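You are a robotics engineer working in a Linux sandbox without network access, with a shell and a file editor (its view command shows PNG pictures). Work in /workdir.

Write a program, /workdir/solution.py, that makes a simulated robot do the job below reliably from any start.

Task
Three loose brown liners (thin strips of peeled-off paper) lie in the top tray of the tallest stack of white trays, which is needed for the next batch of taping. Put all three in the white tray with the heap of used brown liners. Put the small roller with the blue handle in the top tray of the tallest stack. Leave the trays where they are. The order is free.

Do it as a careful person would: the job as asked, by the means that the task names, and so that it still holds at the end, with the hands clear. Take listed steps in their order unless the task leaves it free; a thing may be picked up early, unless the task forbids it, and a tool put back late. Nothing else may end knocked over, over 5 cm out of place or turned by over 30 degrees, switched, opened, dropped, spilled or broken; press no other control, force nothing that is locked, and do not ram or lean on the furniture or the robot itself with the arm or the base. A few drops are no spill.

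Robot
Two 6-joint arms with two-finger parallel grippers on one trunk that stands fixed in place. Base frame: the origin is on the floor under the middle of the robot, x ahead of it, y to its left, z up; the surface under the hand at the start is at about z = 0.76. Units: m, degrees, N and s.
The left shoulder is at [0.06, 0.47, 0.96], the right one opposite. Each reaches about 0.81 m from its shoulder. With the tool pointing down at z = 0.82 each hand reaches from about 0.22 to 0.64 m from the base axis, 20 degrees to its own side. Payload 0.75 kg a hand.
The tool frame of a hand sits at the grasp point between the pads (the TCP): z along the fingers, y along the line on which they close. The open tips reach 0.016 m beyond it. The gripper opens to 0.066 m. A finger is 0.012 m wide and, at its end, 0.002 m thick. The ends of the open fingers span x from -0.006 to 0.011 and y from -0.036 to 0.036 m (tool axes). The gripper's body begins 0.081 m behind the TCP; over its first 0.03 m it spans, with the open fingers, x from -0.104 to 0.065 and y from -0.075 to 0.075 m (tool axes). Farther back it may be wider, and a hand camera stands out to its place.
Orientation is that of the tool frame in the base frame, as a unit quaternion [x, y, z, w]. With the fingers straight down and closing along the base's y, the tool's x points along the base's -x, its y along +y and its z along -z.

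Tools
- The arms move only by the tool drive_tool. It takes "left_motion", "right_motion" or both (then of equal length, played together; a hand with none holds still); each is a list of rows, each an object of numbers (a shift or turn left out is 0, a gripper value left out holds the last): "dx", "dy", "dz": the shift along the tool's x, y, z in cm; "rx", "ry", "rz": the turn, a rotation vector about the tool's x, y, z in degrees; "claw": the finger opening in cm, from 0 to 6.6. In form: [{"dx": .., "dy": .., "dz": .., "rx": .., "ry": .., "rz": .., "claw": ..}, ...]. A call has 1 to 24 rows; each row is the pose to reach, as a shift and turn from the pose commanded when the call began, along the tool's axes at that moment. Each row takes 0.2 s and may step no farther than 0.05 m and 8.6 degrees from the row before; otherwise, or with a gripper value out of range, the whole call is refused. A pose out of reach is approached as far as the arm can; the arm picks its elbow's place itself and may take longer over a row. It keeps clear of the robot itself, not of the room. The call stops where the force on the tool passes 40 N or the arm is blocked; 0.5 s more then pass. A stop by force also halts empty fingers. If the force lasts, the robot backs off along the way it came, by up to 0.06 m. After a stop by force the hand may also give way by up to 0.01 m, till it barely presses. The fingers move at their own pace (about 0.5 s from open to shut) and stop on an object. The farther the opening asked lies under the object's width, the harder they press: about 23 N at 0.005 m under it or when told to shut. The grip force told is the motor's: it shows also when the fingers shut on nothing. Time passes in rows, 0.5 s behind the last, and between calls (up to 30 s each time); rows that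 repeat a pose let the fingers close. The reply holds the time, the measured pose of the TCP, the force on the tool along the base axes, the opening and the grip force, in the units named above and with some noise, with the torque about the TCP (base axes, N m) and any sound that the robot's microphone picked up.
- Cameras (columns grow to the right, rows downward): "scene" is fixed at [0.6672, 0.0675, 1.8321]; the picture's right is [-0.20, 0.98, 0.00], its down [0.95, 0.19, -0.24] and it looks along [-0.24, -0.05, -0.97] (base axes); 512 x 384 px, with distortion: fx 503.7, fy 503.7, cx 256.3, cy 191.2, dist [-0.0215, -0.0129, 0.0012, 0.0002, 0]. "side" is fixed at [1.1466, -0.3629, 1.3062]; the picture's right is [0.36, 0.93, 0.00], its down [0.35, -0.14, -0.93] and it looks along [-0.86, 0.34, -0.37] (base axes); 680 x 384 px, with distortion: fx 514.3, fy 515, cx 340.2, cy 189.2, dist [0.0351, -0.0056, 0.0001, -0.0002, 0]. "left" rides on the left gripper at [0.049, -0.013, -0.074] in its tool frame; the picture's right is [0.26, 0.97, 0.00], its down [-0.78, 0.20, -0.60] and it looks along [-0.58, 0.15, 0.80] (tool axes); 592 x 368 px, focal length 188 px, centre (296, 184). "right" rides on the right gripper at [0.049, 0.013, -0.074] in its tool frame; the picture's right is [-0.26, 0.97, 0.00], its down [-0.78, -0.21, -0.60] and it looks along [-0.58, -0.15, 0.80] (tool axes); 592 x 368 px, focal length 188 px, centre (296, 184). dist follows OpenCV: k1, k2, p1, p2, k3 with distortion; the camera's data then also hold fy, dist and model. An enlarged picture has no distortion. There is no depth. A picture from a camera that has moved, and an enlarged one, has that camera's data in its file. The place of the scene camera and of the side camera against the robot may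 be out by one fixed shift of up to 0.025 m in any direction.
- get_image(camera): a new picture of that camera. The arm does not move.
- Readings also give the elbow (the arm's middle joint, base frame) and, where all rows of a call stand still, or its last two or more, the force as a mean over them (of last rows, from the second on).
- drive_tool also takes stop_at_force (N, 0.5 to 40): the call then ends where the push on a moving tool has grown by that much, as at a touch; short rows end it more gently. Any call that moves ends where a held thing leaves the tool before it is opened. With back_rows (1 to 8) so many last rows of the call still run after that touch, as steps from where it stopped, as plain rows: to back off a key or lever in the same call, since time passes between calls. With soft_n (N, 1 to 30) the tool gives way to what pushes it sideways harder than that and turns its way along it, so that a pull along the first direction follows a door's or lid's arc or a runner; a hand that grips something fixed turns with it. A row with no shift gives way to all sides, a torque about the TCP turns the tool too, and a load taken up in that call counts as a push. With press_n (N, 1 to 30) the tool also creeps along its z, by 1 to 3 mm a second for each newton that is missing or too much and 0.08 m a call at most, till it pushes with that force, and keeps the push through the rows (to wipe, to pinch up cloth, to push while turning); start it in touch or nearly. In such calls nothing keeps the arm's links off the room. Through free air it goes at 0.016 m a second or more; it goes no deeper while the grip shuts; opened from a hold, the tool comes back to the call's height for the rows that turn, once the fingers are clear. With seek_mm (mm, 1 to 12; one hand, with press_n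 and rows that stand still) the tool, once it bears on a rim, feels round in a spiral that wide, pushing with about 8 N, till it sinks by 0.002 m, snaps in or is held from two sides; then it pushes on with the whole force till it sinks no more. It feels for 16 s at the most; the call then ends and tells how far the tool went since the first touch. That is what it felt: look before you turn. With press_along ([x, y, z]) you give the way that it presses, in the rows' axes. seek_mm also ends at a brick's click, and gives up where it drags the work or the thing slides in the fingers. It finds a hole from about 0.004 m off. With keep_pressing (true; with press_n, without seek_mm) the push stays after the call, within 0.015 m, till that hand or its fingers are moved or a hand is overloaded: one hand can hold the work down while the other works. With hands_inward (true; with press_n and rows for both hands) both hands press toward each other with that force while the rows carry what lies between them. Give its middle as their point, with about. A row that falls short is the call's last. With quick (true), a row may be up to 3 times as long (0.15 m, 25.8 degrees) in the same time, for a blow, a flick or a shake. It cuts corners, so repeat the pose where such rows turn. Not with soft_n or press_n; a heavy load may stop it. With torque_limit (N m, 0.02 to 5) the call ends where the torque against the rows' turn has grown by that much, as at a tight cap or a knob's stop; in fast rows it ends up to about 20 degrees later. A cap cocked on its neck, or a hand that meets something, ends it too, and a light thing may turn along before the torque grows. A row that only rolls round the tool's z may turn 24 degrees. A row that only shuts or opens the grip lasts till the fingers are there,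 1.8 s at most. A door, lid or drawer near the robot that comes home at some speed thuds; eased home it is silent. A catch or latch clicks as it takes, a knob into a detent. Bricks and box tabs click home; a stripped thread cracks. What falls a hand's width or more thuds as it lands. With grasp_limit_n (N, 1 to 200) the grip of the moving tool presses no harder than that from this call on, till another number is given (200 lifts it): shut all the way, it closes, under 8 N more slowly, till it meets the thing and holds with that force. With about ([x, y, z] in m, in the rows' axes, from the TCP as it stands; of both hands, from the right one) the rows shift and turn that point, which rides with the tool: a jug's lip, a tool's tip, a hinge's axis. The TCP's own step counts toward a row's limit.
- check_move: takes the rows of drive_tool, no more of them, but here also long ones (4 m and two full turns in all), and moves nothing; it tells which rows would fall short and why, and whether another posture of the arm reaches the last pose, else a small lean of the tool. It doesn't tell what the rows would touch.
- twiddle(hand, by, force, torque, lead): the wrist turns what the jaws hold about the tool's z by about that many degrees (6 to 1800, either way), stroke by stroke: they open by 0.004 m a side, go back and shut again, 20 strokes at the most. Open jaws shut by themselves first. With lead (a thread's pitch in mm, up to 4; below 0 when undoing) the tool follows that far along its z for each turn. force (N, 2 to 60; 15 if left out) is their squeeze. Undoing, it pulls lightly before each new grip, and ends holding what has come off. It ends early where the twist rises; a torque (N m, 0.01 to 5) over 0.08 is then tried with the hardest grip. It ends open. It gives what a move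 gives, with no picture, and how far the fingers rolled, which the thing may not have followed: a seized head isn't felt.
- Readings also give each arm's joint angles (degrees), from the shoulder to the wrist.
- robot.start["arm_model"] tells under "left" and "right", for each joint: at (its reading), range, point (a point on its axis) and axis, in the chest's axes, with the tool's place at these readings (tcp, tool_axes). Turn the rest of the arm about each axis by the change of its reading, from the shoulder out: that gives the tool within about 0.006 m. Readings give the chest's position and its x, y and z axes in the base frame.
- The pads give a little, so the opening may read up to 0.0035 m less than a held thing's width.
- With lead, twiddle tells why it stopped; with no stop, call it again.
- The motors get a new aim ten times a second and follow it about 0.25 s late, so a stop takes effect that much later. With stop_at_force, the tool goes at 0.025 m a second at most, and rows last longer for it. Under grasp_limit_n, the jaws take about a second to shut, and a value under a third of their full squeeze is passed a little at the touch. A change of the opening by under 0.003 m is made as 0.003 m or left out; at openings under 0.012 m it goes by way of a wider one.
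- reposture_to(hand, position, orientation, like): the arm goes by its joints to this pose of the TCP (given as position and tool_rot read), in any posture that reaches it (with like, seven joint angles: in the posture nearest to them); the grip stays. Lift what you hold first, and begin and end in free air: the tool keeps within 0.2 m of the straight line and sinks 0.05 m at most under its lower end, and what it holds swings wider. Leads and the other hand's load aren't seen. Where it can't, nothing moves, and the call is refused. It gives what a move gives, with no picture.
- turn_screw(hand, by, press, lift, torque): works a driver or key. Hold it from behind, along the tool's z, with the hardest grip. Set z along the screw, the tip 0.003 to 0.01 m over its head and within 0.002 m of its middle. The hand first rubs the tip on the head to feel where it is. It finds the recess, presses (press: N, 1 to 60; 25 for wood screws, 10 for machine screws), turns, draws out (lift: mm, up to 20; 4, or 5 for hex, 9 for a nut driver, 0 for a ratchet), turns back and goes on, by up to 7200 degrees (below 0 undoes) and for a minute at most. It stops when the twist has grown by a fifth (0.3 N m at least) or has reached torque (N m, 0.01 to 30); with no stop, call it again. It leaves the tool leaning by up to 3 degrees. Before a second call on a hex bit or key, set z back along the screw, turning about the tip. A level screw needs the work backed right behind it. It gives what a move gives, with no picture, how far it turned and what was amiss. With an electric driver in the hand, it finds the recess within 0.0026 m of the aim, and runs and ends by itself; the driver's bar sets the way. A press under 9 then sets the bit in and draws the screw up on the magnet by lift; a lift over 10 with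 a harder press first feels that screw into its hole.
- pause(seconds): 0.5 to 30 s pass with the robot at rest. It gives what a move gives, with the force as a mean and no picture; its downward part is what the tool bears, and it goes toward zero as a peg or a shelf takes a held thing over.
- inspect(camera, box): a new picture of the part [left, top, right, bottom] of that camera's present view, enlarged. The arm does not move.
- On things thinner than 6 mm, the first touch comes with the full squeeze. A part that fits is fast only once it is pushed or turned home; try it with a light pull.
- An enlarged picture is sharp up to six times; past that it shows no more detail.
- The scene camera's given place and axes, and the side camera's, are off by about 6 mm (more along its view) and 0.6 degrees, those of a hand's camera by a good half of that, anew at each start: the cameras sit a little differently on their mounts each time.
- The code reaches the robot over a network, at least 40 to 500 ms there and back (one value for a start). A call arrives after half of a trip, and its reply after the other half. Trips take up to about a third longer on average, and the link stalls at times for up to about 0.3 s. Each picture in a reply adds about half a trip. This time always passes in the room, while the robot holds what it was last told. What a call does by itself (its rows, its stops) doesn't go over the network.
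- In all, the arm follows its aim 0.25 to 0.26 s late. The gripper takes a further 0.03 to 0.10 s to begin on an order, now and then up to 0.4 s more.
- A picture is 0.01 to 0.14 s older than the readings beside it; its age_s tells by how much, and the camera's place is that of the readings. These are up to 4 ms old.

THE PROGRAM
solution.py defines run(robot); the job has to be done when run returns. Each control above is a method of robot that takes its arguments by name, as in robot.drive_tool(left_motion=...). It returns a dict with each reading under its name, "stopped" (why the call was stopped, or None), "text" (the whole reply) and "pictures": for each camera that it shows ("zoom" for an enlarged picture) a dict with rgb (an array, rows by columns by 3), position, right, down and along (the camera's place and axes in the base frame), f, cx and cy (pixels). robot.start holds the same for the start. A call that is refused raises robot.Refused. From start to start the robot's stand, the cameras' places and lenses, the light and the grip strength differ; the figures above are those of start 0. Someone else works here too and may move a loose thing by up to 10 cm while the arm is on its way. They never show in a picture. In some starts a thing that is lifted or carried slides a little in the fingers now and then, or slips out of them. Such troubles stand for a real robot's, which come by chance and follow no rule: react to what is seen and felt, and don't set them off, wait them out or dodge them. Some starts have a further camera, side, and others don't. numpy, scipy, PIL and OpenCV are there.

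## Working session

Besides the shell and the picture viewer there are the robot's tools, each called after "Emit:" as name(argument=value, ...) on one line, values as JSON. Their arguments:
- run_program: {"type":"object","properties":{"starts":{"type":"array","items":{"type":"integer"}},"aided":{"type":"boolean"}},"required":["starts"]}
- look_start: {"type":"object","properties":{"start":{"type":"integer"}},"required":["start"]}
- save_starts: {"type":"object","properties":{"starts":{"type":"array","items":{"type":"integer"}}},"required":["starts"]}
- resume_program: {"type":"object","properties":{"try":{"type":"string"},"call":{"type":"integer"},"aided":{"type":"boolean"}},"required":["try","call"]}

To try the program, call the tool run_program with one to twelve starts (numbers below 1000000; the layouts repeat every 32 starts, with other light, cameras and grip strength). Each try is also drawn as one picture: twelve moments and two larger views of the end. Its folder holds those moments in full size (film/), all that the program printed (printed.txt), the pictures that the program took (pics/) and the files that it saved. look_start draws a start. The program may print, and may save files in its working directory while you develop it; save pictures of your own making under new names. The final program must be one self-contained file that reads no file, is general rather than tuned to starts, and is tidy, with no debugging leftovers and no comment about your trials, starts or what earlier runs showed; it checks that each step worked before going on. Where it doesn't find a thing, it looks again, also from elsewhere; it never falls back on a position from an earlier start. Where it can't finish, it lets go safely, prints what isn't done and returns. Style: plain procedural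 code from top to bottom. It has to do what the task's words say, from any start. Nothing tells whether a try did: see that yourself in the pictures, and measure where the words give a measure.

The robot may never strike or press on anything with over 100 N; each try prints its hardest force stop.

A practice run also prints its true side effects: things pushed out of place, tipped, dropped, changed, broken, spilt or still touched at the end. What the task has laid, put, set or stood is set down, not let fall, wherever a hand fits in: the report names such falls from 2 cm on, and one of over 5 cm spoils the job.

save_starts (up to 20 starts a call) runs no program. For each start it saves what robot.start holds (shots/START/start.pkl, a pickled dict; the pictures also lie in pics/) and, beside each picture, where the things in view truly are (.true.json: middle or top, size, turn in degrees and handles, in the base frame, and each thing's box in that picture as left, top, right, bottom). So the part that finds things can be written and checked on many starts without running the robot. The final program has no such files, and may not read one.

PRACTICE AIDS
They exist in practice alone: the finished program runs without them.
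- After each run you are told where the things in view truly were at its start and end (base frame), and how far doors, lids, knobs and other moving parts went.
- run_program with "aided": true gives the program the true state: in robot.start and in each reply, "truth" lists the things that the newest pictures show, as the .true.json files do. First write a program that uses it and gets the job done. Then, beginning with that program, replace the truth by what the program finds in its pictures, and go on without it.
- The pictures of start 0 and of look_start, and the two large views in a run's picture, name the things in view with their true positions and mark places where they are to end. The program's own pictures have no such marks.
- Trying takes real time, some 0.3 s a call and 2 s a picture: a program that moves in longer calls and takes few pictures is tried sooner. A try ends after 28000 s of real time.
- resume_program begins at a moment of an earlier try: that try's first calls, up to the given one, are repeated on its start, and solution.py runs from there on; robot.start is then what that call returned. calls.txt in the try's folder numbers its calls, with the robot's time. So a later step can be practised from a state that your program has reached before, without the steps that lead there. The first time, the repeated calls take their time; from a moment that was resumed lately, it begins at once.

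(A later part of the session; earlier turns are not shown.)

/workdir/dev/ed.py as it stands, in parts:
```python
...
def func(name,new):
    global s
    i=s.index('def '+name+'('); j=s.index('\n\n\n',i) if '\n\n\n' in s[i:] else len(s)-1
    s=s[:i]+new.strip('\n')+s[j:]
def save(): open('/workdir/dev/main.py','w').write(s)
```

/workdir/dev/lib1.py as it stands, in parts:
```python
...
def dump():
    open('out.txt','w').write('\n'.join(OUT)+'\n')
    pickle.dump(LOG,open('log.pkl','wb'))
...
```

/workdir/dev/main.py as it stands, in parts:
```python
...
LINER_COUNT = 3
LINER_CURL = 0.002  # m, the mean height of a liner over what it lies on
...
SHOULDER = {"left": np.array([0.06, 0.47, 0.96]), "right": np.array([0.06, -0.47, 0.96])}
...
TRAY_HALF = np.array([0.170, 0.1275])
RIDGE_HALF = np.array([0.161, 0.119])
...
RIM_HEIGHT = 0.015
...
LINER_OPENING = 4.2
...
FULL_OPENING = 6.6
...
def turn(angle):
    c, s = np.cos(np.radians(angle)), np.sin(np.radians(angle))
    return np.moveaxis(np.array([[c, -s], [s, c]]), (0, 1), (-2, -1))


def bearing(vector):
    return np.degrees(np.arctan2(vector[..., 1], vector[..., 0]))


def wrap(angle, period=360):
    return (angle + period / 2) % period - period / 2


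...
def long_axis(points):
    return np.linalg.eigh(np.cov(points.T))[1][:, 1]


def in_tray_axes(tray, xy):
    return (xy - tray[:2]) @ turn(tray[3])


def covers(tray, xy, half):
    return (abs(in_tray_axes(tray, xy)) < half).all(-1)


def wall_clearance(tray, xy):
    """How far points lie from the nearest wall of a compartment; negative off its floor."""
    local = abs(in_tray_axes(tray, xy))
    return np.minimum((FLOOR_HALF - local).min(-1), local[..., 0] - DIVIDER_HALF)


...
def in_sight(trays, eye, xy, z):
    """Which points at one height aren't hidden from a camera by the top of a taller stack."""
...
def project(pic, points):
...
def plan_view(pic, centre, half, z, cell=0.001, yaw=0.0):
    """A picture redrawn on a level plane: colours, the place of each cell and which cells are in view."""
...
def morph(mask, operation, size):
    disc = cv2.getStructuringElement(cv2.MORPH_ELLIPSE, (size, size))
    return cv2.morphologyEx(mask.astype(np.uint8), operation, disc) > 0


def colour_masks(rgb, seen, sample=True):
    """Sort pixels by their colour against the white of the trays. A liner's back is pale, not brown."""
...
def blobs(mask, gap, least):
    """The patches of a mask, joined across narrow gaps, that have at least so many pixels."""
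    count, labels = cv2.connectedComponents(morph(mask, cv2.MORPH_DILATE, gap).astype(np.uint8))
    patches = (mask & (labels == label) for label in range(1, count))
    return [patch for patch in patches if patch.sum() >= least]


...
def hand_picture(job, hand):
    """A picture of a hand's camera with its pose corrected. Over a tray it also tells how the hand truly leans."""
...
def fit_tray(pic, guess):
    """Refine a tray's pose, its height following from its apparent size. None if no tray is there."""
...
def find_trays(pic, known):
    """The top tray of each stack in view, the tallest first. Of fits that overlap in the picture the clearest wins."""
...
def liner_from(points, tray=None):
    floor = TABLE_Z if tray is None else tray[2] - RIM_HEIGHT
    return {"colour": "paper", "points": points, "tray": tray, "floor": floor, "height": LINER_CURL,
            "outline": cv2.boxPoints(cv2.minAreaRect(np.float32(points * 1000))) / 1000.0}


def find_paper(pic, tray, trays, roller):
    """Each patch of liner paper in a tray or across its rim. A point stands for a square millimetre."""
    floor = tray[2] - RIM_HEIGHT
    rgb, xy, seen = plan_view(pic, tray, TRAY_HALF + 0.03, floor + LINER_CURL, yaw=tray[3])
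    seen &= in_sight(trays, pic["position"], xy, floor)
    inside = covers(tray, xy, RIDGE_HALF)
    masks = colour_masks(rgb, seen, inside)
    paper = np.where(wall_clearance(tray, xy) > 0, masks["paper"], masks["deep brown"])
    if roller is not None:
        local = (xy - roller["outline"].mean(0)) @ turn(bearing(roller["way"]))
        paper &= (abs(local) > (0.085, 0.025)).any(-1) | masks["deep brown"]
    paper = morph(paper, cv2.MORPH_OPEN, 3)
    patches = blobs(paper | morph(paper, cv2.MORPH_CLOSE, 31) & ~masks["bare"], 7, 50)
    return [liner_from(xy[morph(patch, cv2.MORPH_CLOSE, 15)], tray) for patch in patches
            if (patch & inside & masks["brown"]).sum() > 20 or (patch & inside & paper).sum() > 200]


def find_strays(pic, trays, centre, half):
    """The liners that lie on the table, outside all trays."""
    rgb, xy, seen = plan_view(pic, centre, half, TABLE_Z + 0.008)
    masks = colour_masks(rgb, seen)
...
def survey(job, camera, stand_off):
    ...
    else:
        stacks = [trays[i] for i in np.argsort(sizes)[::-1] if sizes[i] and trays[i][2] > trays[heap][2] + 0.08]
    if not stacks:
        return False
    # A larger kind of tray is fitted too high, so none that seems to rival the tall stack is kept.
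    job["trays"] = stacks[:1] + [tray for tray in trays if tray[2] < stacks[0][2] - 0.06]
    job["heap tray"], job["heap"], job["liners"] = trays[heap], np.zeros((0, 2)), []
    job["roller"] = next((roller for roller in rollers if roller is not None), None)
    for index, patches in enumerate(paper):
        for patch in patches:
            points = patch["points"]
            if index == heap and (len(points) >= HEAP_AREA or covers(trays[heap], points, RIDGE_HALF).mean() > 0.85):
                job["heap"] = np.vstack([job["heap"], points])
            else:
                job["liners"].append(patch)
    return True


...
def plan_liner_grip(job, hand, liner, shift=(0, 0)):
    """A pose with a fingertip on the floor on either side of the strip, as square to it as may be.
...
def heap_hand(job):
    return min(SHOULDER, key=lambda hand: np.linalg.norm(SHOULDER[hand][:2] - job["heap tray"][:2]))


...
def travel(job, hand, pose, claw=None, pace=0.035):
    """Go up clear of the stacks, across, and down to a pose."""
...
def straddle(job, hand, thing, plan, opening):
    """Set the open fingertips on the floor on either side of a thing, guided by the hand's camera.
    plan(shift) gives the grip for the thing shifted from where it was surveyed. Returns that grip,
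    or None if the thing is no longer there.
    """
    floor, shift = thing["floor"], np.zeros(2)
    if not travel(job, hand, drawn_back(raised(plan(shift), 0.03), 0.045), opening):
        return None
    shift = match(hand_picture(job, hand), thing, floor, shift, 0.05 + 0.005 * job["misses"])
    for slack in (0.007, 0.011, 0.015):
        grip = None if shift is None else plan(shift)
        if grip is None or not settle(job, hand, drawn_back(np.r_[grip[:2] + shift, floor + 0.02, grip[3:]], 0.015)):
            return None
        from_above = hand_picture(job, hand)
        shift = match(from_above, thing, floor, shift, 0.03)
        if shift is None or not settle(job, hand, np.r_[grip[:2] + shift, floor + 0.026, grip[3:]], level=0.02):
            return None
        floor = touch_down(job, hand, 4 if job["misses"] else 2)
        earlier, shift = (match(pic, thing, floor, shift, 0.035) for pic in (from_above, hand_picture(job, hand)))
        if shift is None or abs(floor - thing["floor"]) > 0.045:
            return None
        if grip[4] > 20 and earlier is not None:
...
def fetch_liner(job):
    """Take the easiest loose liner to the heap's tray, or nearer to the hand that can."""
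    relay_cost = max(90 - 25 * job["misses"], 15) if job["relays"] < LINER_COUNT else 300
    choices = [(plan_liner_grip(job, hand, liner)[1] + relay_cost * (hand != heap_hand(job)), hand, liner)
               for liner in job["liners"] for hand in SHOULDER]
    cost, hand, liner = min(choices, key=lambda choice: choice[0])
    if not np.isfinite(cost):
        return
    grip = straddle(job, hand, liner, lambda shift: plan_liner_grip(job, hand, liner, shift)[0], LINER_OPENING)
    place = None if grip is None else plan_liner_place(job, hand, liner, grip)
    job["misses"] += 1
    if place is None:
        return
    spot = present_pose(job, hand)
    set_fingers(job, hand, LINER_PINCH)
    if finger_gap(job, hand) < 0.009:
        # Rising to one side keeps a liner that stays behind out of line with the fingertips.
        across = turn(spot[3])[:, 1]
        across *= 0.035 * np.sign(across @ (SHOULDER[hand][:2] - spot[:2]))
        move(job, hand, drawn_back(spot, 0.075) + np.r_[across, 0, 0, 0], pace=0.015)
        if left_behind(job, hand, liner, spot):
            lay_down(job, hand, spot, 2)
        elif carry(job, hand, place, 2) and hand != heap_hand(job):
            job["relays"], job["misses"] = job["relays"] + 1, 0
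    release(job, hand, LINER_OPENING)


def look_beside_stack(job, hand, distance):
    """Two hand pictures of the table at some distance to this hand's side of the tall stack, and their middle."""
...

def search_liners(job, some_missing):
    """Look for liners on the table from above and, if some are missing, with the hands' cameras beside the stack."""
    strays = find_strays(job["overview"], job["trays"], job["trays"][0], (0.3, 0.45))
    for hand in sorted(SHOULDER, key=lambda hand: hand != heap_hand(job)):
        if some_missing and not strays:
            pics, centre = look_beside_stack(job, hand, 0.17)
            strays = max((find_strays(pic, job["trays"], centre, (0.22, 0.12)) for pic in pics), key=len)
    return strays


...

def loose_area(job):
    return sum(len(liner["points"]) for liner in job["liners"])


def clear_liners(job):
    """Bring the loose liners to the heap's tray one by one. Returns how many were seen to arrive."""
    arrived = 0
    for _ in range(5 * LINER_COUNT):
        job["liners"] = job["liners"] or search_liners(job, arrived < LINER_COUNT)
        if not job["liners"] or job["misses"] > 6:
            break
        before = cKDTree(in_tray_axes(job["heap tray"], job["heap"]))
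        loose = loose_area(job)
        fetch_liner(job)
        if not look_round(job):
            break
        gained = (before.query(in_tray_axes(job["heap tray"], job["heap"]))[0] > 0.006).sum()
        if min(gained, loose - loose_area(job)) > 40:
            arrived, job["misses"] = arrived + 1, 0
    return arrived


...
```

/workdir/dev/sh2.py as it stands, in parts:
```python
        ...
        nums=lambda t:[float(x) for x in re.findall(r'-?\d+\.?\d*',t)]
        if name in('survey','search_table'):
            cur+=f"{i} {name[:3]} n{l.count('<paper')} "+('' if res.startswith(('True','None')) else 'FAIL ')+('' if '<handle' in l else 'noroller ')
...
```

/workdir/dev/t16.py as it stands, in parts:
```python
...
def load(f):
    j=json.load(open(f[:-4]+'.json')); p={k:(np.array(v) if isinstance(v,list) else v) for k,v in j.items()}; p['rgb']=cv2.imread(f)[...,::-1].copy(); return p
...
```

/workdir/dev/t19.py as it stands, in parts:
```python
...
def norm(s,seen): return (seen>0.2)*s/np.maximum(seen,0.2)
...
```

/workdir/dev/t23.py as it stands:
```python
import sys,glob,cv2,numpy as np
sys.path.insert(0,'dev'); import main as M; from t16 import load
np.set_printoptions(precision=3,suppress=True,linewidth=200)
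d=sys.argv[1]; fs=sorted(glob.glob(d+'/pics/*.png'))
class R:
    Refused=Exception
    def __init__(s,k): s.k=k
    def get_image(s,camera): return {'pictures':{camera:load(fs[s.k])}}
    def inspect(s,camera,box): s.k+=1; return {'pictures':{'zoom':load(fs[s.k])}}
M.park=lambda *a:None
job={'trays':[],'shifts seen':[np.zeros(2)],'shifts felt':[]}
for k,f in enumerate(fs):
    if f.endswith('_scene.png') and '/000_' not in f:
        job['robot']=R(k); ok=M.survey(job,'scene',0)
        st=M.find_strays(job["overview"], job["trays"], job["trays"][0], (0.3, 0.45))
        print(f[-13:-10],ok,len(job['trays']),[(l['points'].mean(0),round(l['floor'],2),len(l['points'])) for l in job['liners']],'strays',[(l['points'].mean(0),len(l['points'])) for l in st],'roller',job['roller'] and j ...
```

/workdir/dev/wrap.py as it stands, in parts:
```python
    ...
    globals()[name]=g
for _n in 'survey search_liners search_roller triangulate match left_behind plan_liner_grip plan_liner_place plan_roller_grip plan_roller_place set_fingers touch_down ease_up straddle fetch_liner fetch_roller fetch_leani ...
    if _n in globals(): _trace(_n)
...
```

View /workdir/runs/031_start482471/film.png

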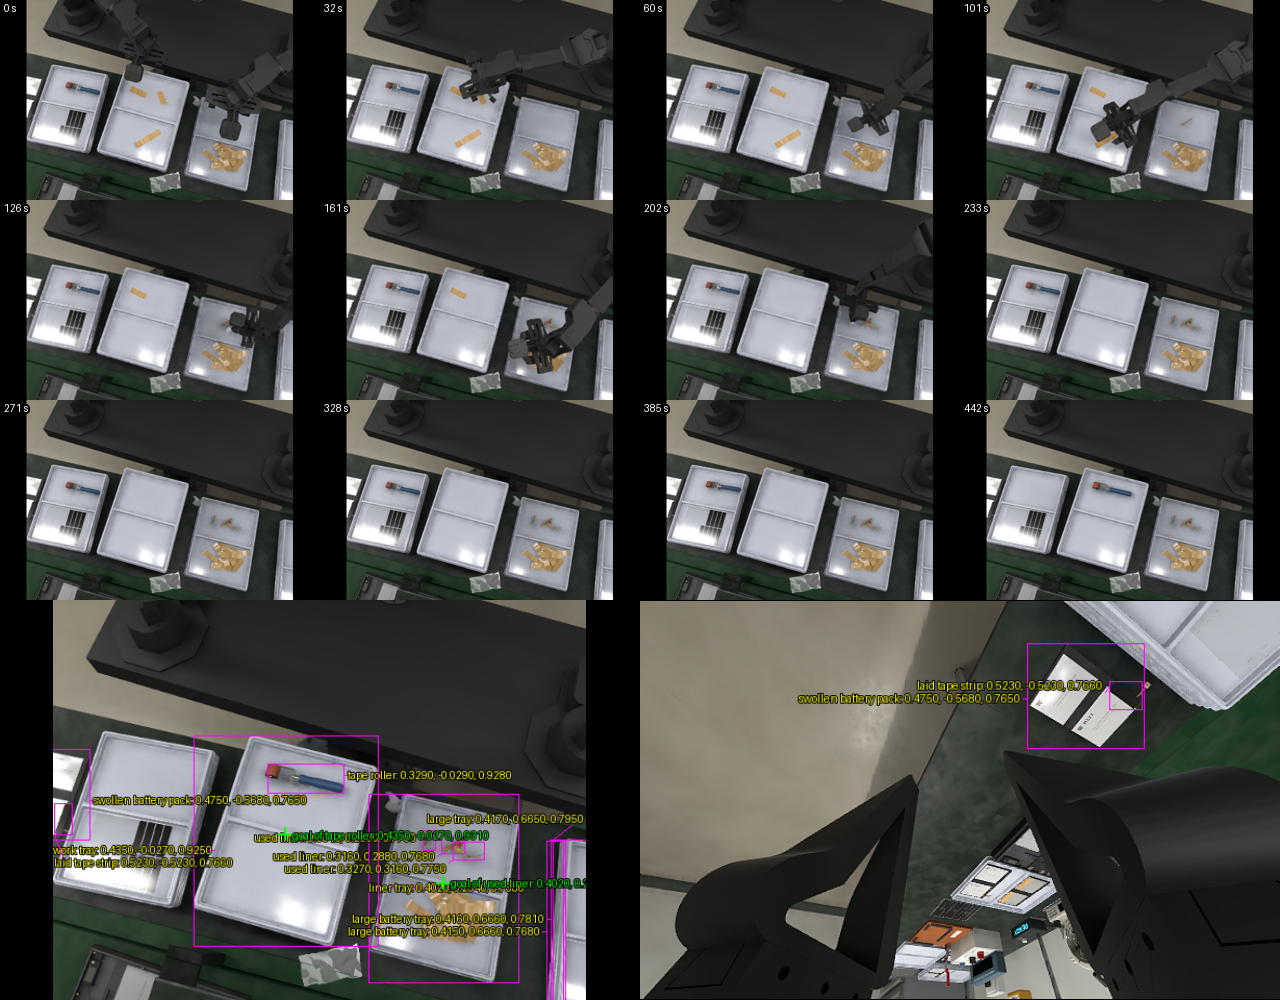

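```bash
cd /workdir; for s in 508364 763358; do python dev/t23.py runs/031_start$s | sed 's/array//g; s/np.float64//g; s/strays.*//'; ls runs/031_start$s/pics | grep 'left.png' | cut -c1-3 | tr '\n' ' '; echo; done
```

```text
005 True 3 [(([0.459, 0.008]), (0.92), 1361), (([ 0.463, -0.08 ]), (0.92), 1639), (([ 0.629, -0.006]), (0.92), 1546)] 
064 True 3 [(([0.459, 0.008]), (0.92), 1359), (([ 0.629, -0.006]), (0.92), 1570)] 
115 True 3 [(([ 0.631, -0.007]), (0.92), 1565)] 
127 True 3 [(([ 0.631, -0.006]), (0.92), 1571)] 
138 True 3 [(([ 0.631, -0.006]), (0.92), 1573)] 
149 True 3 [(([ 0.632, -0.006]), (0.91), 1593)] 
190 True 3 [] 
220 True 3 [] 
000 013 017 022 026 032 037 072 078 083 086 091 095 123 135 146 157 159 164 168 
004 True 3 [(([ 0.441, -0.004]), (0.92), 1377), (([ 0.449, -0.092]), (0.92), 1675), (([0.597, 0.003]), (0.92), 2473)] 
050 True 3 [(([ 0.442, -0.003]), (0.92), 1381), (([ 0.452, -0.091]), (0.92), 1667)] 
095 True 3 [(([ 0.442, -0.003]), (0.92), 1384)] 
132 True 3 [(([ 0.448, -0.002]), (0.92), 1384)] 
172 True 3 [] 
201 True 3 [] 
000 012 016 021 026 058 062 068 072 103 108 114 118 140 142 146 150 
```

```bash
cd /workdir && cat > dev/t24.py <<'EOF'
import sys,glob,cv2,numpy as np
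sys.path.insert(0,'dev'); import main as M; from t16 import load
def tile(d,n,xy):
    fs=sorted(glob.glob(d+'/pics/*.png')); k=[i for i,f in enumerate(fs) if f'/{n:03d}_scene' in f][0]
    tr=M.find_trays(load(fs[k]),[]); t=min(tr,key=lambda t:np.linalg.norm(t[:2]-xy))
    z=min((load(f) for f in fs[k+1:k+5] if 'zoom' in f),key=lambda z:np.linalg.norm(M.project(z,t[:3])/z['rgb'].shape[1::-1]-.5))
    rgb,g,seen=M.plan_view(z,xy,(0.09,0.09),t[2]-0.013,0.0006); im=rgb.astype(np.uint8); o=im.copy()
    for l in M.find_paper(z,t,tr,None):
        c=np.round((l['points']-xy)/0.0006+150).astype(int); c=c[((c>=0)&(c<301)).all(1)]; o[c[:,0],c[:,1]]=(255,0,255)
    return np.hstack([im[::-1,::-1],o[::-1,::-1]])[...,::-1]
top=np.hstack([tile('runs/031_start482471',135,np.array([.53,-.3])),tile('runs/031_start508364',115,np.array([.63,0]))])
b=np.hstack([cv2.imread(f'runs/031_start508364/pics/{n}_left.png')[:260,96:496] for n in (123,146,157)])
cv2.imwrite('view/a.png',np.vstack([top[:,:1200],b]))
EOF
python dev/t24.py
```

```text
(no output)
```

View /workdir/view/a.png

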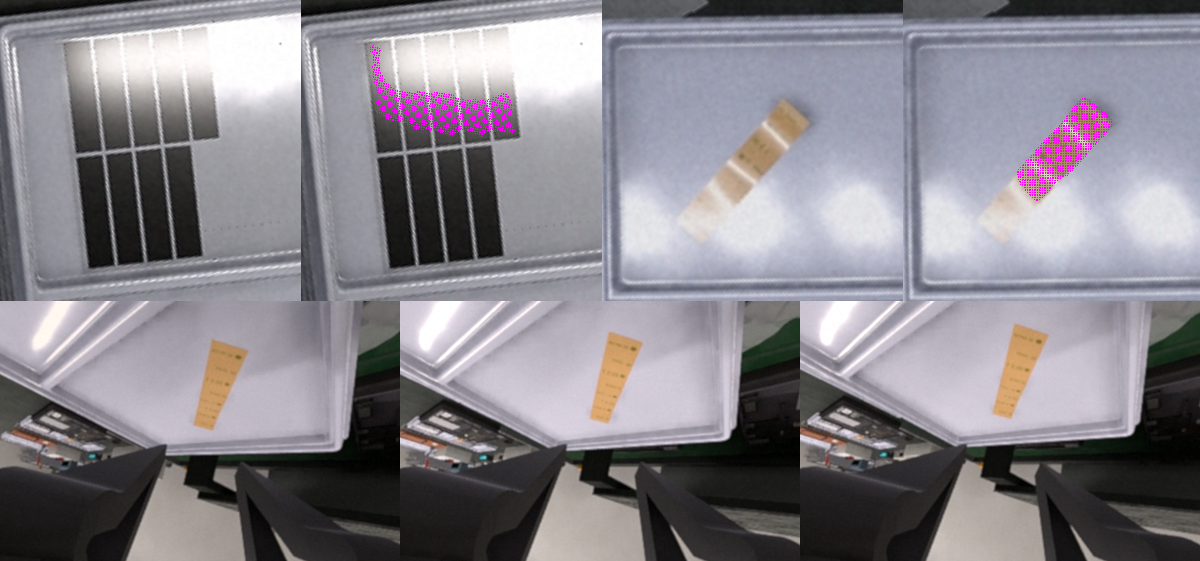

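```bash
cd /workdir; cat > dev/t25.py <<'EOF'
import sys,glob,cv2,numpy as np,pickle
sys.path.insert(0,'dev'); import main as M; from t16 import load
from multiprocessing import Pool
def one(d):
    fs=sorted(glob.glob(d+'/pics/*.png')); k=[i for i,f in enumerate(fs) if f.endswith('_scene.png')][1]
    tr=M.find_trays(load(fs[k]),[]); t=min(tr,key=lambda t:abs(t[1]+0.04))
    z=min((load(f) for f in fs[k+1:k+6] if 'zoom' in f),key=lambda z:np.linalg.norm(M.project(z,t[:3])/z['rgb'].shape[1::-1]-.5))
    f=M.fit_tray(z,t); t=t if f is None else f; t[3]=M.wrap(t[3],180)
    return d.split('start')[1],z,t
if __name__=='__main__':
    D={d.split('start')[1]:d for d in sorted(glob.glob('runs/0*')) if d[5:8] in('009','010','019','020','026','028','031')}
    R=Pool(2).map(one,list(D.values())); pickle.dump(R,open('dev/t25.pkl','wb'))
    rows=[]
    for n,z,t in R:
        L=M.find_paper(z,t,[t],None); a=[0,0,0]
        for l in L:
            u,v=M.in_tray_axes(t,l['points'].mean(0)); a[2 if u>0 else int(v<0)]+=len(l['points'])
        rows.append((n,len(L),np.round(np.array(a)/(1370,1670,2500),2)))
    print(len(rows)); [print(r) for r in sorted(rows,key=lambda r:r[2].min())[:8]]; print([r for r in rows if r[1]!=3 or r[2].max()>1.15])
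EOF
python dev/t25.py
```

```text
49
('358996', 3, array([1.  , 0.98, 0.6 ]))
('4', 3, array([0.98, 0.96, 0.62]))
('508364', 3, array([0.99, 0.98, 0.62]))
('288284', 3, array([0.98, 0.96, 0.75]))
('10', 3, array([0.99, 0.96, 0.88]))
('656217', 3, array([0.99, 0.98, 0.88]))
('24', 3, array([1.  , 0.96, 0.89]))
('6', 3, array([0.99, 0.97, 0.91]))
[]
```

```bash
cd /workdir && cat > dev/t26.py <<'EOF'
import sys,cv2,numpy as np,pickle
sys.path.insert(0,'dev'); import main as M
R={n:(z,t) for n,z,t in pickle.load(open('dev/t25.pkl','rb'))}
cols=[]
for n in ('358996','4','508364','288284','24'):
    z,t=R[n]; c=t[:2]+M.turn(t[3])@(0.076,0.035)
    rgb,xy,seen=M.plan_view(z,t,M.TRAY_HALF+0.03,t[2]-0.013,yaw=t[3]); ins=M.covers(t,xy,M.RIDGE_HALF)
    r,g,b=np.log(cv2.GaussianBlur(rgb,(0,0),1.0)+10).transpose(2,0,1); u=ins&(b<np.log(250)); w=u&(b>np.percentile(b[u],90)-.5)
    warm=r-b-np.median((r-b)[w]); m=M.colour_masks(rgb,seen,ins); s=np.s_[215:335,130:250]
    im=np.vstack([rgb[s][...,::-1].astype(np.uint8),cv2.applyColorMap(np.uint8(np.clip(warm[s]/0.4,0,1)*255),cv2.COLORMAP_JET),np.dstack([np.uint8(m['paper'][s]*255)]*3)])
    cols.append(im); print(n,np.median((r-b)[w]).round(3),np.exp(np.median(g[w])))
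cv2.imwrite('view/a.png',cv2.resize(np.hstack(cols),None,fx=1.8,fy=1.8))
EOF
python dev/t26.py
```

```text
358996 -0.057 164.47058
4 -0.068 196.01843
508364 -0.122 165.97328
288284 -0.115 218.15186
24 -0.116 181.63342
```

View /workdir/view/a.png

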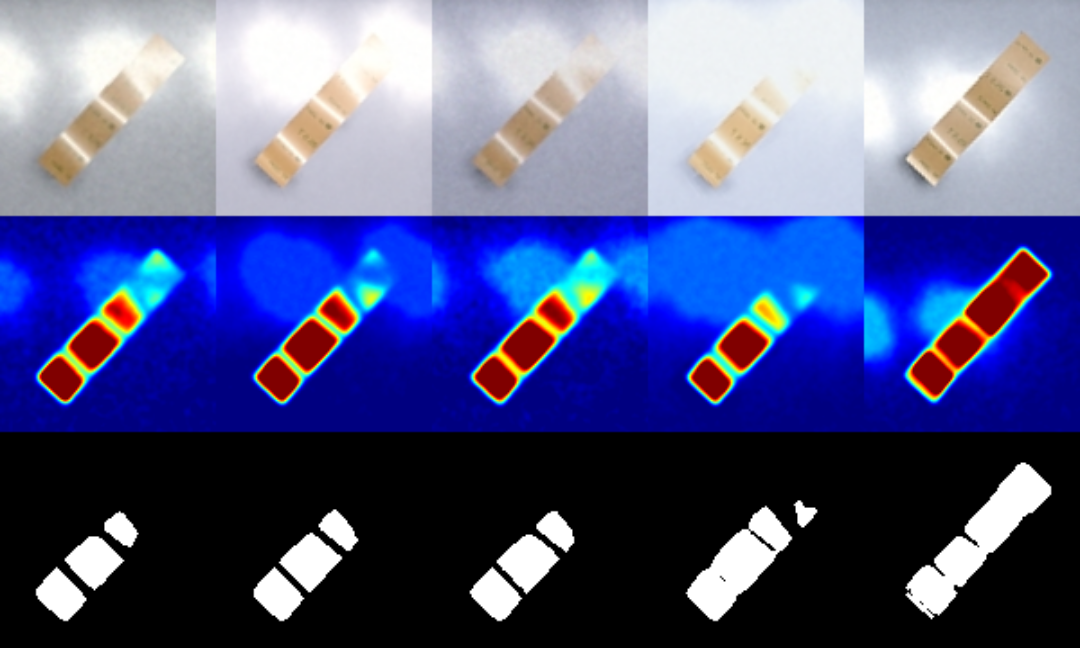

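```bash
cd /workdir && python - <<'EOF'
import sys; sys.path.insert(0,'dev'); from ed import *
rep('''    return [liner_from(xy[morph(patch, cv2.MORPH_CLOSE, 15)], tray) for patch in patches
            if (patch & inside & masks["brown"]).sum() > 20 or (patch & inside & paper).sum() > 200]
''','''    return [dict(liner_from(xy[morph(patch, cv2.MORPH_CLOSE, 15)], tray), brown=masks["deep brown"][patch].mean() > 0.2)
            for patch in patches if (patch & inside & masks["brown"]).sum() > 20 or (patch & inside & paper).sum() > 200]
''')
func('find_paper','''
def find_paper(pic, tray, trays, roller):
    """Each patch of liner paper in a tray or across its rim. A point stands for a square millimetre."""
    floor = tray[2] - RIM_HEIGHT
    rgb, xy, seen = plan_view(pic, tray, TRAY_HALF + 0.03, floor + LINER_CURL, yaw=tray[3])
    seen &= in_sight(trays, pic["position"], xy, floor)
    inside = covers(tray, xy, RIDGE_HALF)
    masks = colour_masks(rgb, seen, inside)
    paper = np.where(wall_clearance(tray, xy) > 0, masks["paper"], masks["deep brown"])
    if roller is not None:
        local = (xy - roller["outline"].mean(0)) @ turn(bearing(roller["way"]))
        paper &= (abs(local) > (0.085, 0.025)).any(-1) | masks["deep brown"]
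    paper = morph(paper, cv2.MORPH_OPEN, 3)
    found = []
    for patch in blobs(paper | morph(paper, cv2.MORPH_CLOSE, 31) & ~masks["bare"], 7, 50):
        if (patch & inside & masks["brown"]).sum() > 20 or (patch & inside & paper).sum() > 200:
            found.append(liner_from(xy[morph(patch, cv2.MORPH_CLOSE, 15)], tray))
            found[-1]["face up"] = (masks["deep brown"] & inside)[patch].mean() > 0.3
    return found
''')
rep('''            else:
                job["liners"].append(patch)
''','''            elif index == heap or trays[index] is stacks[0] or patch["face up"]:
                # In the other trays a merely pale patch may be a sheen on what they hold.
                job["liners"].append(patch)
''')
rep('''    if not np.isfinite(cost):
        return
    grip = straddle(job, hand, liner, lambda shift: plan_liner_grip(job, hand, liner, shift)[0], LINER_OPENING)
''','''    grip = None
    if np.isfinite(cost):
        grip = straddle(job, hand, liner, lambda shift: plan_liner_grip(job, hand, liner, shift)[0], LINER_OPENING)
''')
rep('''def search_liners(job, some_missing):''','''def search_stack(job):
    """Look for liners in the tall stack with a hand's camera, since glare can hide them from above."""
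    pics, _ = look_beside_stack(job, heap_hand(job), 0.13)
    return [liner for liner in find_paper(pics[-1], job["trays"][0], job["trays"], None) if liner["face up"]]


def search_table(job, some_missing):''')
rep('''        job["liners"] = job["liners"] or search_liners(job, arrived < LINER_COUNT)
''','''        some_missing = arrived < LINER_COUNT and not job["liners"]
        if some_missing or job["misses"] in (2, 4, 6):
            job["liners"] = search_stack(job) or job["liners"]
        job["liners"] = job["liners"] or search_table(job, some_missing)
''')
save()
EOF
awk 'length>120' dev/main.py; sed -i 's/survey search_liners/survey search_stack search_table/' dev/wrap.py; sed -i "s/in('survey','search_table')/in('survey',)/" dev/sh2.py
cat > dev/blind.py <<'EOF'


# ---- dev: simulate glare: hide the smallest liner and all but the far 30 mm of the long one
_survey0=survey
def survey(job,camera,stand_off):
    ok=_survey0(job,camera,stand_off)
    if ok:
        L=[]
        for l in job['liners']:
            p=l['points']
            if len(p)<1500 and p[:,0].mean()<job['trays'][0][0]: continue
            if p[:,0].mean()>job['trays'][0][0]:
                a=long_axis(p); a*=np.sign(a[0]); l=liner_from(p[p@a>(p@a).max()-0.035],l['tray'])
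            L.append(l)
        job['liners']=L
    return ok
EOF
cat dev/main.py dev/blind.py dev/wrap.py > solution.py; python dev/t23.py runs/031_start482471 | sed 's/array//g; s/np.float64//g; s/strays.*//' | sed -n '1p;4p'
```

```text
005 True 3 [(([0.34 , 0.021]), (0.92), 1367), (([ 0.345, -0.068]), (0.92), 1681), (([0.497, 0.021]), (0.92), 2510)] 
135 True 3 [] 
```

Emit:
run_program(starts=[508364,482471])

```text
start 508364: the program ran to its end; ended at 293 s after 178 calls; force stops 0; side effects: none; picture: runs/032_start508364/film.png
truly, at the start (base frame, m): used liner middle [0.464, 0.012, 0.92], its own corners [[0.478, 0.036, 0.922], [0.436, 0.005, 0.92], [0.449, -0.013, 0.92], [0.491, 0.019, 0.922]], 100% lying open; liner tray middle [0.529, 0.295, 0.768], turned -88.0 degrees; used liner middle [0.623, 0.009, 0.921], its own corners [[0.579, 0.035, 0.919], [0.652, -0.032, 0.926], [0.666, -0.016, 0.926], [0.593, 0.051, 0.919]], 100% lying open; used liner middle [0.467, -0.078, 0.921], its own corners [[0.462, -0.044, 0.92], [0.451, -0.107, 0.924], [0.473, -0.111, 0.924], [0.483, -0.048, 0.92]], 100% lying open; tape roller middle [0.488, -0.323, 0.811], turned -87.0 degrees; work tray middle [0.547, -0.027, 0.925], turned -89.0 degrees; battery tray middle [0.546, -0.027, 0.912], turned -89.0 degrees; battery tray middle [0.547, -0.027, 0.899], turned -89.0 degrees; battery tray middle [0.548, -0.027, 0.886], turned -89.0 degrees; battery tray middle [0.548, -0.027, 0.873], turned -89.0 degrees; battery tray middle [0.548, -0.027, 0.86], turned -89.0 degrees; battery tray middle [0.547, -0.027, 0.847], turned -90.0 degrees; battery tray middle [0.548, -0.027, 0.834], turned -90.0 degrees; piece of clear film middle [0.389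, 0.147, 0.767], its own corners [[0.373, 0.125, 0.763], [0.405, 0.133, 0.761], [0.406, 0.161, 0.76], [0.393, 0.147, 0.761]], 56% lying open; battery tray middle [0.549, -0.027, 0.821], turned -89.0 degrees; battery tray middle [0.548, -0.027, 0.808], turned -90.0 degrees
truly, at the end (base frame, m): used liner middle [0.465, 0.009, 0.92], its own corners [[0.479, 0.034, 0.922], [0.437, 0.002, 0.92], [0.45, -0.015, 0.92], [0.493, 0.016, 0.922]], 100% lying open; liner tray middle [0.528, 0.295, 0.768], turned -88.0 degrees; used liner middle [0.451, 0.308, 0.767], its own corners [[0.423, 0.348, 0.764], [0.463, 0.26, 0.763], [0.483, 0.269, 0.764], [0.434, 0.354, 0.763]], 83% lying open; used liner middle [0.444, 0.248, 0.769], its own corners [[0.437, 0.278, 0.763], [0.434, 0.23, 0.765], [0.443, 0.23, 0.782], [0.452, 0.274, 0.764]], 47% lying open; tape roller middle [0.443, -0.028, 0.929], turned -87.0 degrees; work tray middle [0.55, -0.029, 0.925], turned -89.0 degrees; large tray middle [0.553, 0.666, 0.795], turned -85.0 degrees; large battery tray middle [0.553, 0.666, 0.781], turned -85.0 degrees; large battery tray middle [0.552, 0.666, 0.768], turned -85.0 degrees
truly, parts that move: roller wheel turns from 0 (shut) to 360 (open) degrees: -0 at the start, -1.8 to 1.1 on the way, 1.1 at the end; left margin of the part-used tape sheet turns from 0 (shut) to 90 (open) degrees: -0 at the start, -0 to -0 on the way, -0 at the end
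Not confirmed: no loose liner is in view, but only 2 were seen to arrive.

start 482471: the program ran to its end; ended at 256 s after 140 calls; force stops 0; side effects: none; picture: runs/032_start482471/film.png
truly, at the start (base frame, m): used liner middle [0.345, 0.009, 0.92], its own corners [[0.358, 0.034, 0.922], [0.317, 0.002, 0.92], [0.331, -0.016, 0.92], [0.372, 0.017, 0.922]], 100% lying open; liner tray middle [0.402, 0.294, 0.768], turned -86.0 degrees; used liner middle [0.504, 0.011, 0.921], its own corners [[0.459, 0.035, 0.919], [0.534, -0.029, 0.926], [0.548, -0.013, 0.926], [0.473, 0.052, 0.919]], 100% lying open; used liner middle [0.351, -0.08, 0.921], its own corners [[0.344, -0.047, 0.92], [0.335, -0.11, 0.924], [0.357, -0.113, 0.924], [0.366, -0.05, 0.92]], 100% lying open; tape roller middle [0.378, -0.324, 0.811], turned -86.0 degrees; work tray middle [0.429, -0.027, 0.925], turned -88.0 degrees; battery tray middle [0.428, -0.027, 0.912], turned -88.0 degrees; battery tray middle [0.429, -0.027, 0.899], turned -88.0 degrees; battery tray middle [0.43, -0.027, 0.886], turned -88.0 degrees; battery tray middle [0.43, -0.027, 0.873], turned -88.0 degrees; battery tray middle [0.43, -0.027, 0.86], turned -88.0 degrees; battery tray middle [0.429, -0.027, 0.847], turned -88.0 degrees; battery tray middle [0.43, -0.027, 0.834], turned -88.0 degrees; battery tray middle [0.431, -0.027, 0.821], turned -88.0 degrees; battery tray middle [0.43, -0.027, 0.808], turned -88.0 degrees; battery tray middle [0.429, -0.027, 0.795], turned -88.0 degrees
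truly, at the end (base frame, m): used liner middle [0.324, 0.31, 0.77], its own corners [[0.314, 0.295, 0.771], [0.335, 0.312, 0.782], [0.339, 0.328, 0.77], [0.309, 0.314, 0.776]], 41% lying open; liner tray middle [0.402, 0.294, 0.768], turned -86.0 degrees; used liner middle [0.304, 0.365, 0.769], its own corners [[0.26, 0.384, 0.763], [0.333, 0.34, 0.785], [0.336, 0.343, 0.784], [0.273, 0.402, 0.763]], 90% lying open; used liner middle [0.325, 0.255, 0.769], its own corners [[0.33, 0.283, 0.763], [0.319, 0.232, 0.783], [0.338, 0.232, 0.773], [0.335, 0.28, 0.763]], 57% lying open; tape roller middle [0.331, -0.029, 0.928], turned -85.0 degrees; work tray middle [0.436, -0.027, 0.924], turned -88.0 degrees; large tray middle [0.417, 0.665, 0.795], turned -84.0 degrees; large battery tray middle [0.416, 0.666, 0.781], turned -83.0 degrees; large battery tray middle [0.415, 0.666, 0.768], turned -83.0 degrees; swollen battery pack middle [0.475, -0.568, 0.765], turned 6.0 degrees; laid tape strip middle [0.523, -0.523, 0.766], turned 6.0 degrees; lead of pack b one one one middle [0.543, -0.498, 0.762], turned to -0.0 degrees (shut 0.0, open 90.0); used liner middle [0.425, 0.371, 0.766], its own corners [[0.406, 0.401, 0.766], [0.423, 0.335, 0.769], [0.444, 0.341, 0.767], [0.428, 0.406, 0.763]], 100% lying open
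truly, parts that move: roller wheel turns from 0 (shut) to 360 (open) degrees: -0 at the start, -0 to 5.7 on the way, 5.7 at the end; left margin of the part-used tape sheet turns from 0 (shut) to 90 (open) degrees: -0 at the start, -0 to -0 on the way, -0 at the end; lead of pack b one one one turns from 0 (shut) to 90 (open) degrees: -0 at the start, -0 to -0 on the way, -0 at the end
```

```bash
cd /workdir; python dev/sh2.py runs/032_* | cut -c1-260; grep -n "search_stack" runs/032_start508364/out.txt | cut -c1-60; python - <<'EOF'
import pickle,numpy as np,cv2,re
L=pickle.load(open('runs/032_start508364/log.pkl','rb'))
I=[int(l.split()[0]) for l in open('runs/032_start508364/out.txt') if 'search_stack' in l]
i=I[-1]; J=[j for j in range(i-6,i+1) if L[j][0]=='get_image' and L[j][1]['camera']=='left']
for j in J: print(j,L[j][2]['left_position'])
cv2.imwrite('view/a.png',np.hstack([L[j][2]['pictures']['left']['rgb'][...,::-1] for j in J]))
EOF
```

```text
== runs/032_start482471 
7 sur n2 td0.913 18 l (0.34,-0.07 h-99 t27) gap2.5/2N r1 td0.764 => N
41 sur n1 td0.916 52 l (0.53,-0.01 h-43 t33) gap3.0/3N r0 STOP@54:left td0.759 => N
76 sur n0 80 search_stack (<paper [0.347 0.01 ] z0.914 n1273>) td0.914 90 l (0.35,0.01 h-137 t0) gap2.8/0N r2 td0.763 => N
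115 sur n0 115 search_table () td0.801 125 r (0.38,-0.32 h94 t0) gap15.9/33N r-0 td0.916 => T
140 sur n0 
== runs/032_start508364 Not confirmed: no loose liner is in view, but only 2 were seen to arrive.

7 sur n2 td0.916 19 l (0.46,-0.08 h-84 t42) STOP@20:left gap3.1/0N r1 NOMATCH td0.754 => N
43 sur n2 td0.914 td0.914 63 l (0.43,-0.06 h-101 t36) STOP@64:left gap3.1/0N r1 td0.756 => N
87 sur n1 => N
91 sur n1 => N
95 sur n1 100 search_stack (<paper [0.598 0.016] z0.924 n812>) td0.921 110 l (0.59,0.02 h-45 t42) gap1.4/23N r0 td0.754 => N
134 sur n0 139 search_stack () 147 search_table () td0.799 158 r (0.49,-0.33 h93 t24) gap15.1/23N r-0 td0.913 => T
178 sur n0 
58:100 search_stack () -> (<paper [0.598 0.016] z0.924 n812>
77:139 search_stack () -> () Traceback (most recent call last):
  File "<stdin>", line 5, in <module>
KeyError: 'left_position'
```

View /workdir/view/a.png

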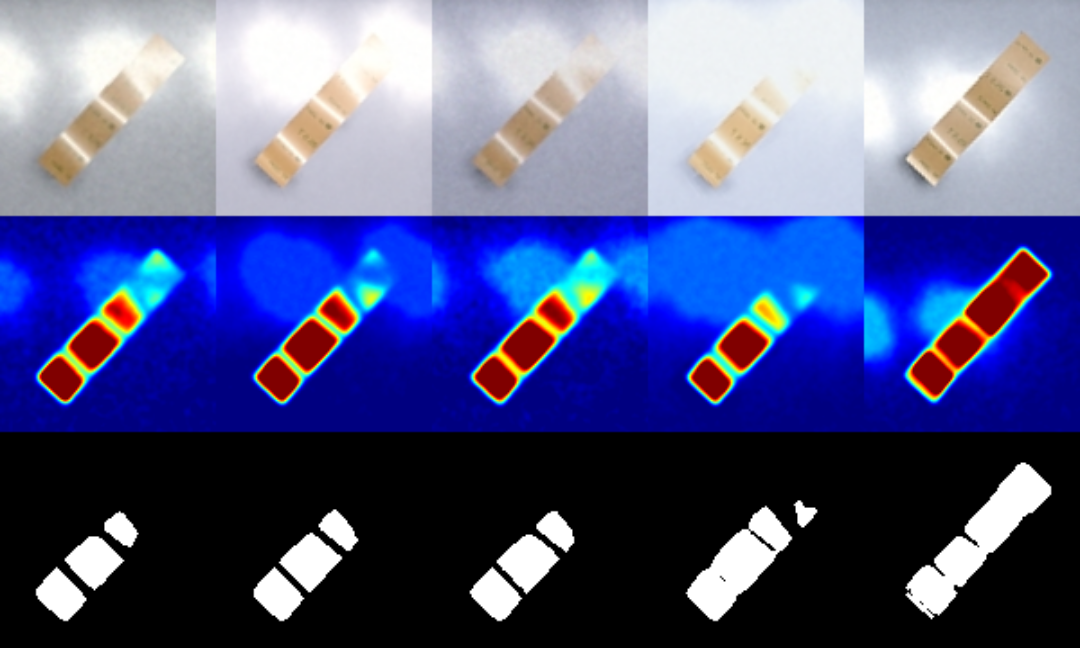

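```bash
cd /workdir && python - <<'EOF'
import pickle,numpy as np,cv2,re
L=pickle.load(open('runs/032_start508364/log.pkl','rb'))
i=100; J=[j for j in range(i-5,i+1) if L[j][0]=='get_image' and L[j][1]['camera']=='left']
for j in J: print(j,L[j-1][2]['left_position'])
cv2.imwrite('view/a.png',np.hstack([L[j][2]['pictures']['left']['rgb'][...,::-1] for j in J]))
EOF
```

```text
98 [0.4059, 0.0947, 1.0157]
100 [0.4637, 0.1073, 1.0222]
```

View /workdir/view/a.png

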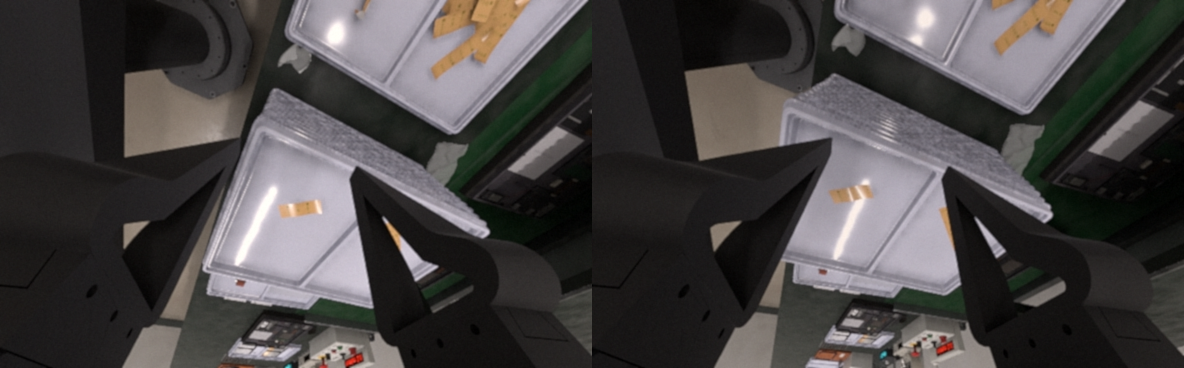

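```bash
cd /workdir && python - <<'EOF'
import sys; sys.path.insert(0,'dev'); from ed import *
func('find_paper','''
def find_paper(pic, tray, trays, roller, colour="paper"):
    """Each patch of liner paper in a tray or across its rim. A point stands for a square millimetre."""
    floor = tray[2] - RIM_HEIGHT
    rgb, xy, seen = plan_view(pic, tray, TRAY_HALF + 0.03, floor + LINER_CURL, yaw=tray[3])
    seen &= in_sight(trays, pic["position"], xy, floor)
    inside = covers(tray, xy, RIDGE_HALF)
    masks = colour_masks(rgb, seen, inside)
    paper = np.where(wall_clearance(tray, xy) > 0, masks[colour], masks["deep brown"])
    if roller is not None:
        local = (xy - roller["outline"].mean(0)) @ turn(bearing(roller["way"]))
        paper &= (abs(local) > (0.085, 0.025)).any(-1) | masks["deep brown"]
    paper = morph(paper, cv2.MORPH_OPEN, 3)
    patches = blobs(paper | morph(paper, cv2.MORPH_CLOSE, 31) & ~masks["bare"], 7, 50)
    return [liner_from(xy[morph(patch, cv2.MORPH_CLOSE, 15)], tray) for patch in patches
            if (patch & inside & masks["brown"]).sum() > 20 or (patch & inside & paper).sum() > 200]
''')
rep('''            elif index == heap or trays[index] is stacks[0] or patch["face up"]:
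                # In the other trays a merely pale patch may be a sheen on what they hold.
                job["liners"].append(patch)
''','''            else:
                job["liners"].append(patch)
''')
rep('''    for index, patches in enumerate(paper):
''','''    for index, patches in enumerate(paper):
        if index != heap and trays[index] is not stacks[0]:
            # In the other trays a merely pale patch may be a sheen on what they hold.
            patches = find_paper(pics[index], trays[index], trays, rollers[index], "deep brown")
''')
func('search_stack','''
def search_stack(job):
    """Look for liners in the tall stack with a hand's camera from two sides, since glare can hide them from above."""
    stack, hand, views = job["trays"][0], heap_hand(job), []
    for heading in bearing(stack[:2] - SHOULDER[hand][:2]) + np.array([15, -15]):
        xy = stack[:2] - 0.15 * turn(heading)[:, 0]
        travel(job, hand, np.r_[xy, stack[2] + 0.14, heading, 30], FULL_OPENING)
        views.append(find_paper(hand_picture(job, hand), stack, job["trays"], None, "deep brown"))
    return max(views, key=paper_area)
''')
rep('''def loose_area(job):
    return sum(len(liner["points"]) for liner in job["liners"])


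''','')
rep('''def find_paper(''','''def paper_area(liners):
    return sum(len(liner["points"]) for liner in liners)


def find_paper(''')
rep('loose = loose_area(job)','loose = paper_area(job["liners"])')
rep('loose - loose_area(job)','loose - paper_area(job["liners"])')
save()
EOF
awk 'length>120' dev/main.py; cat dev/main.py dev/blind.py dev/wrap.py > solution.py; python dev/t23.py runs/031_start482471 | sed 's/array//g; s/np.float64//g; s/strays.*//' | sed -n '4p'
```

```text
135 True 3 [] 
```

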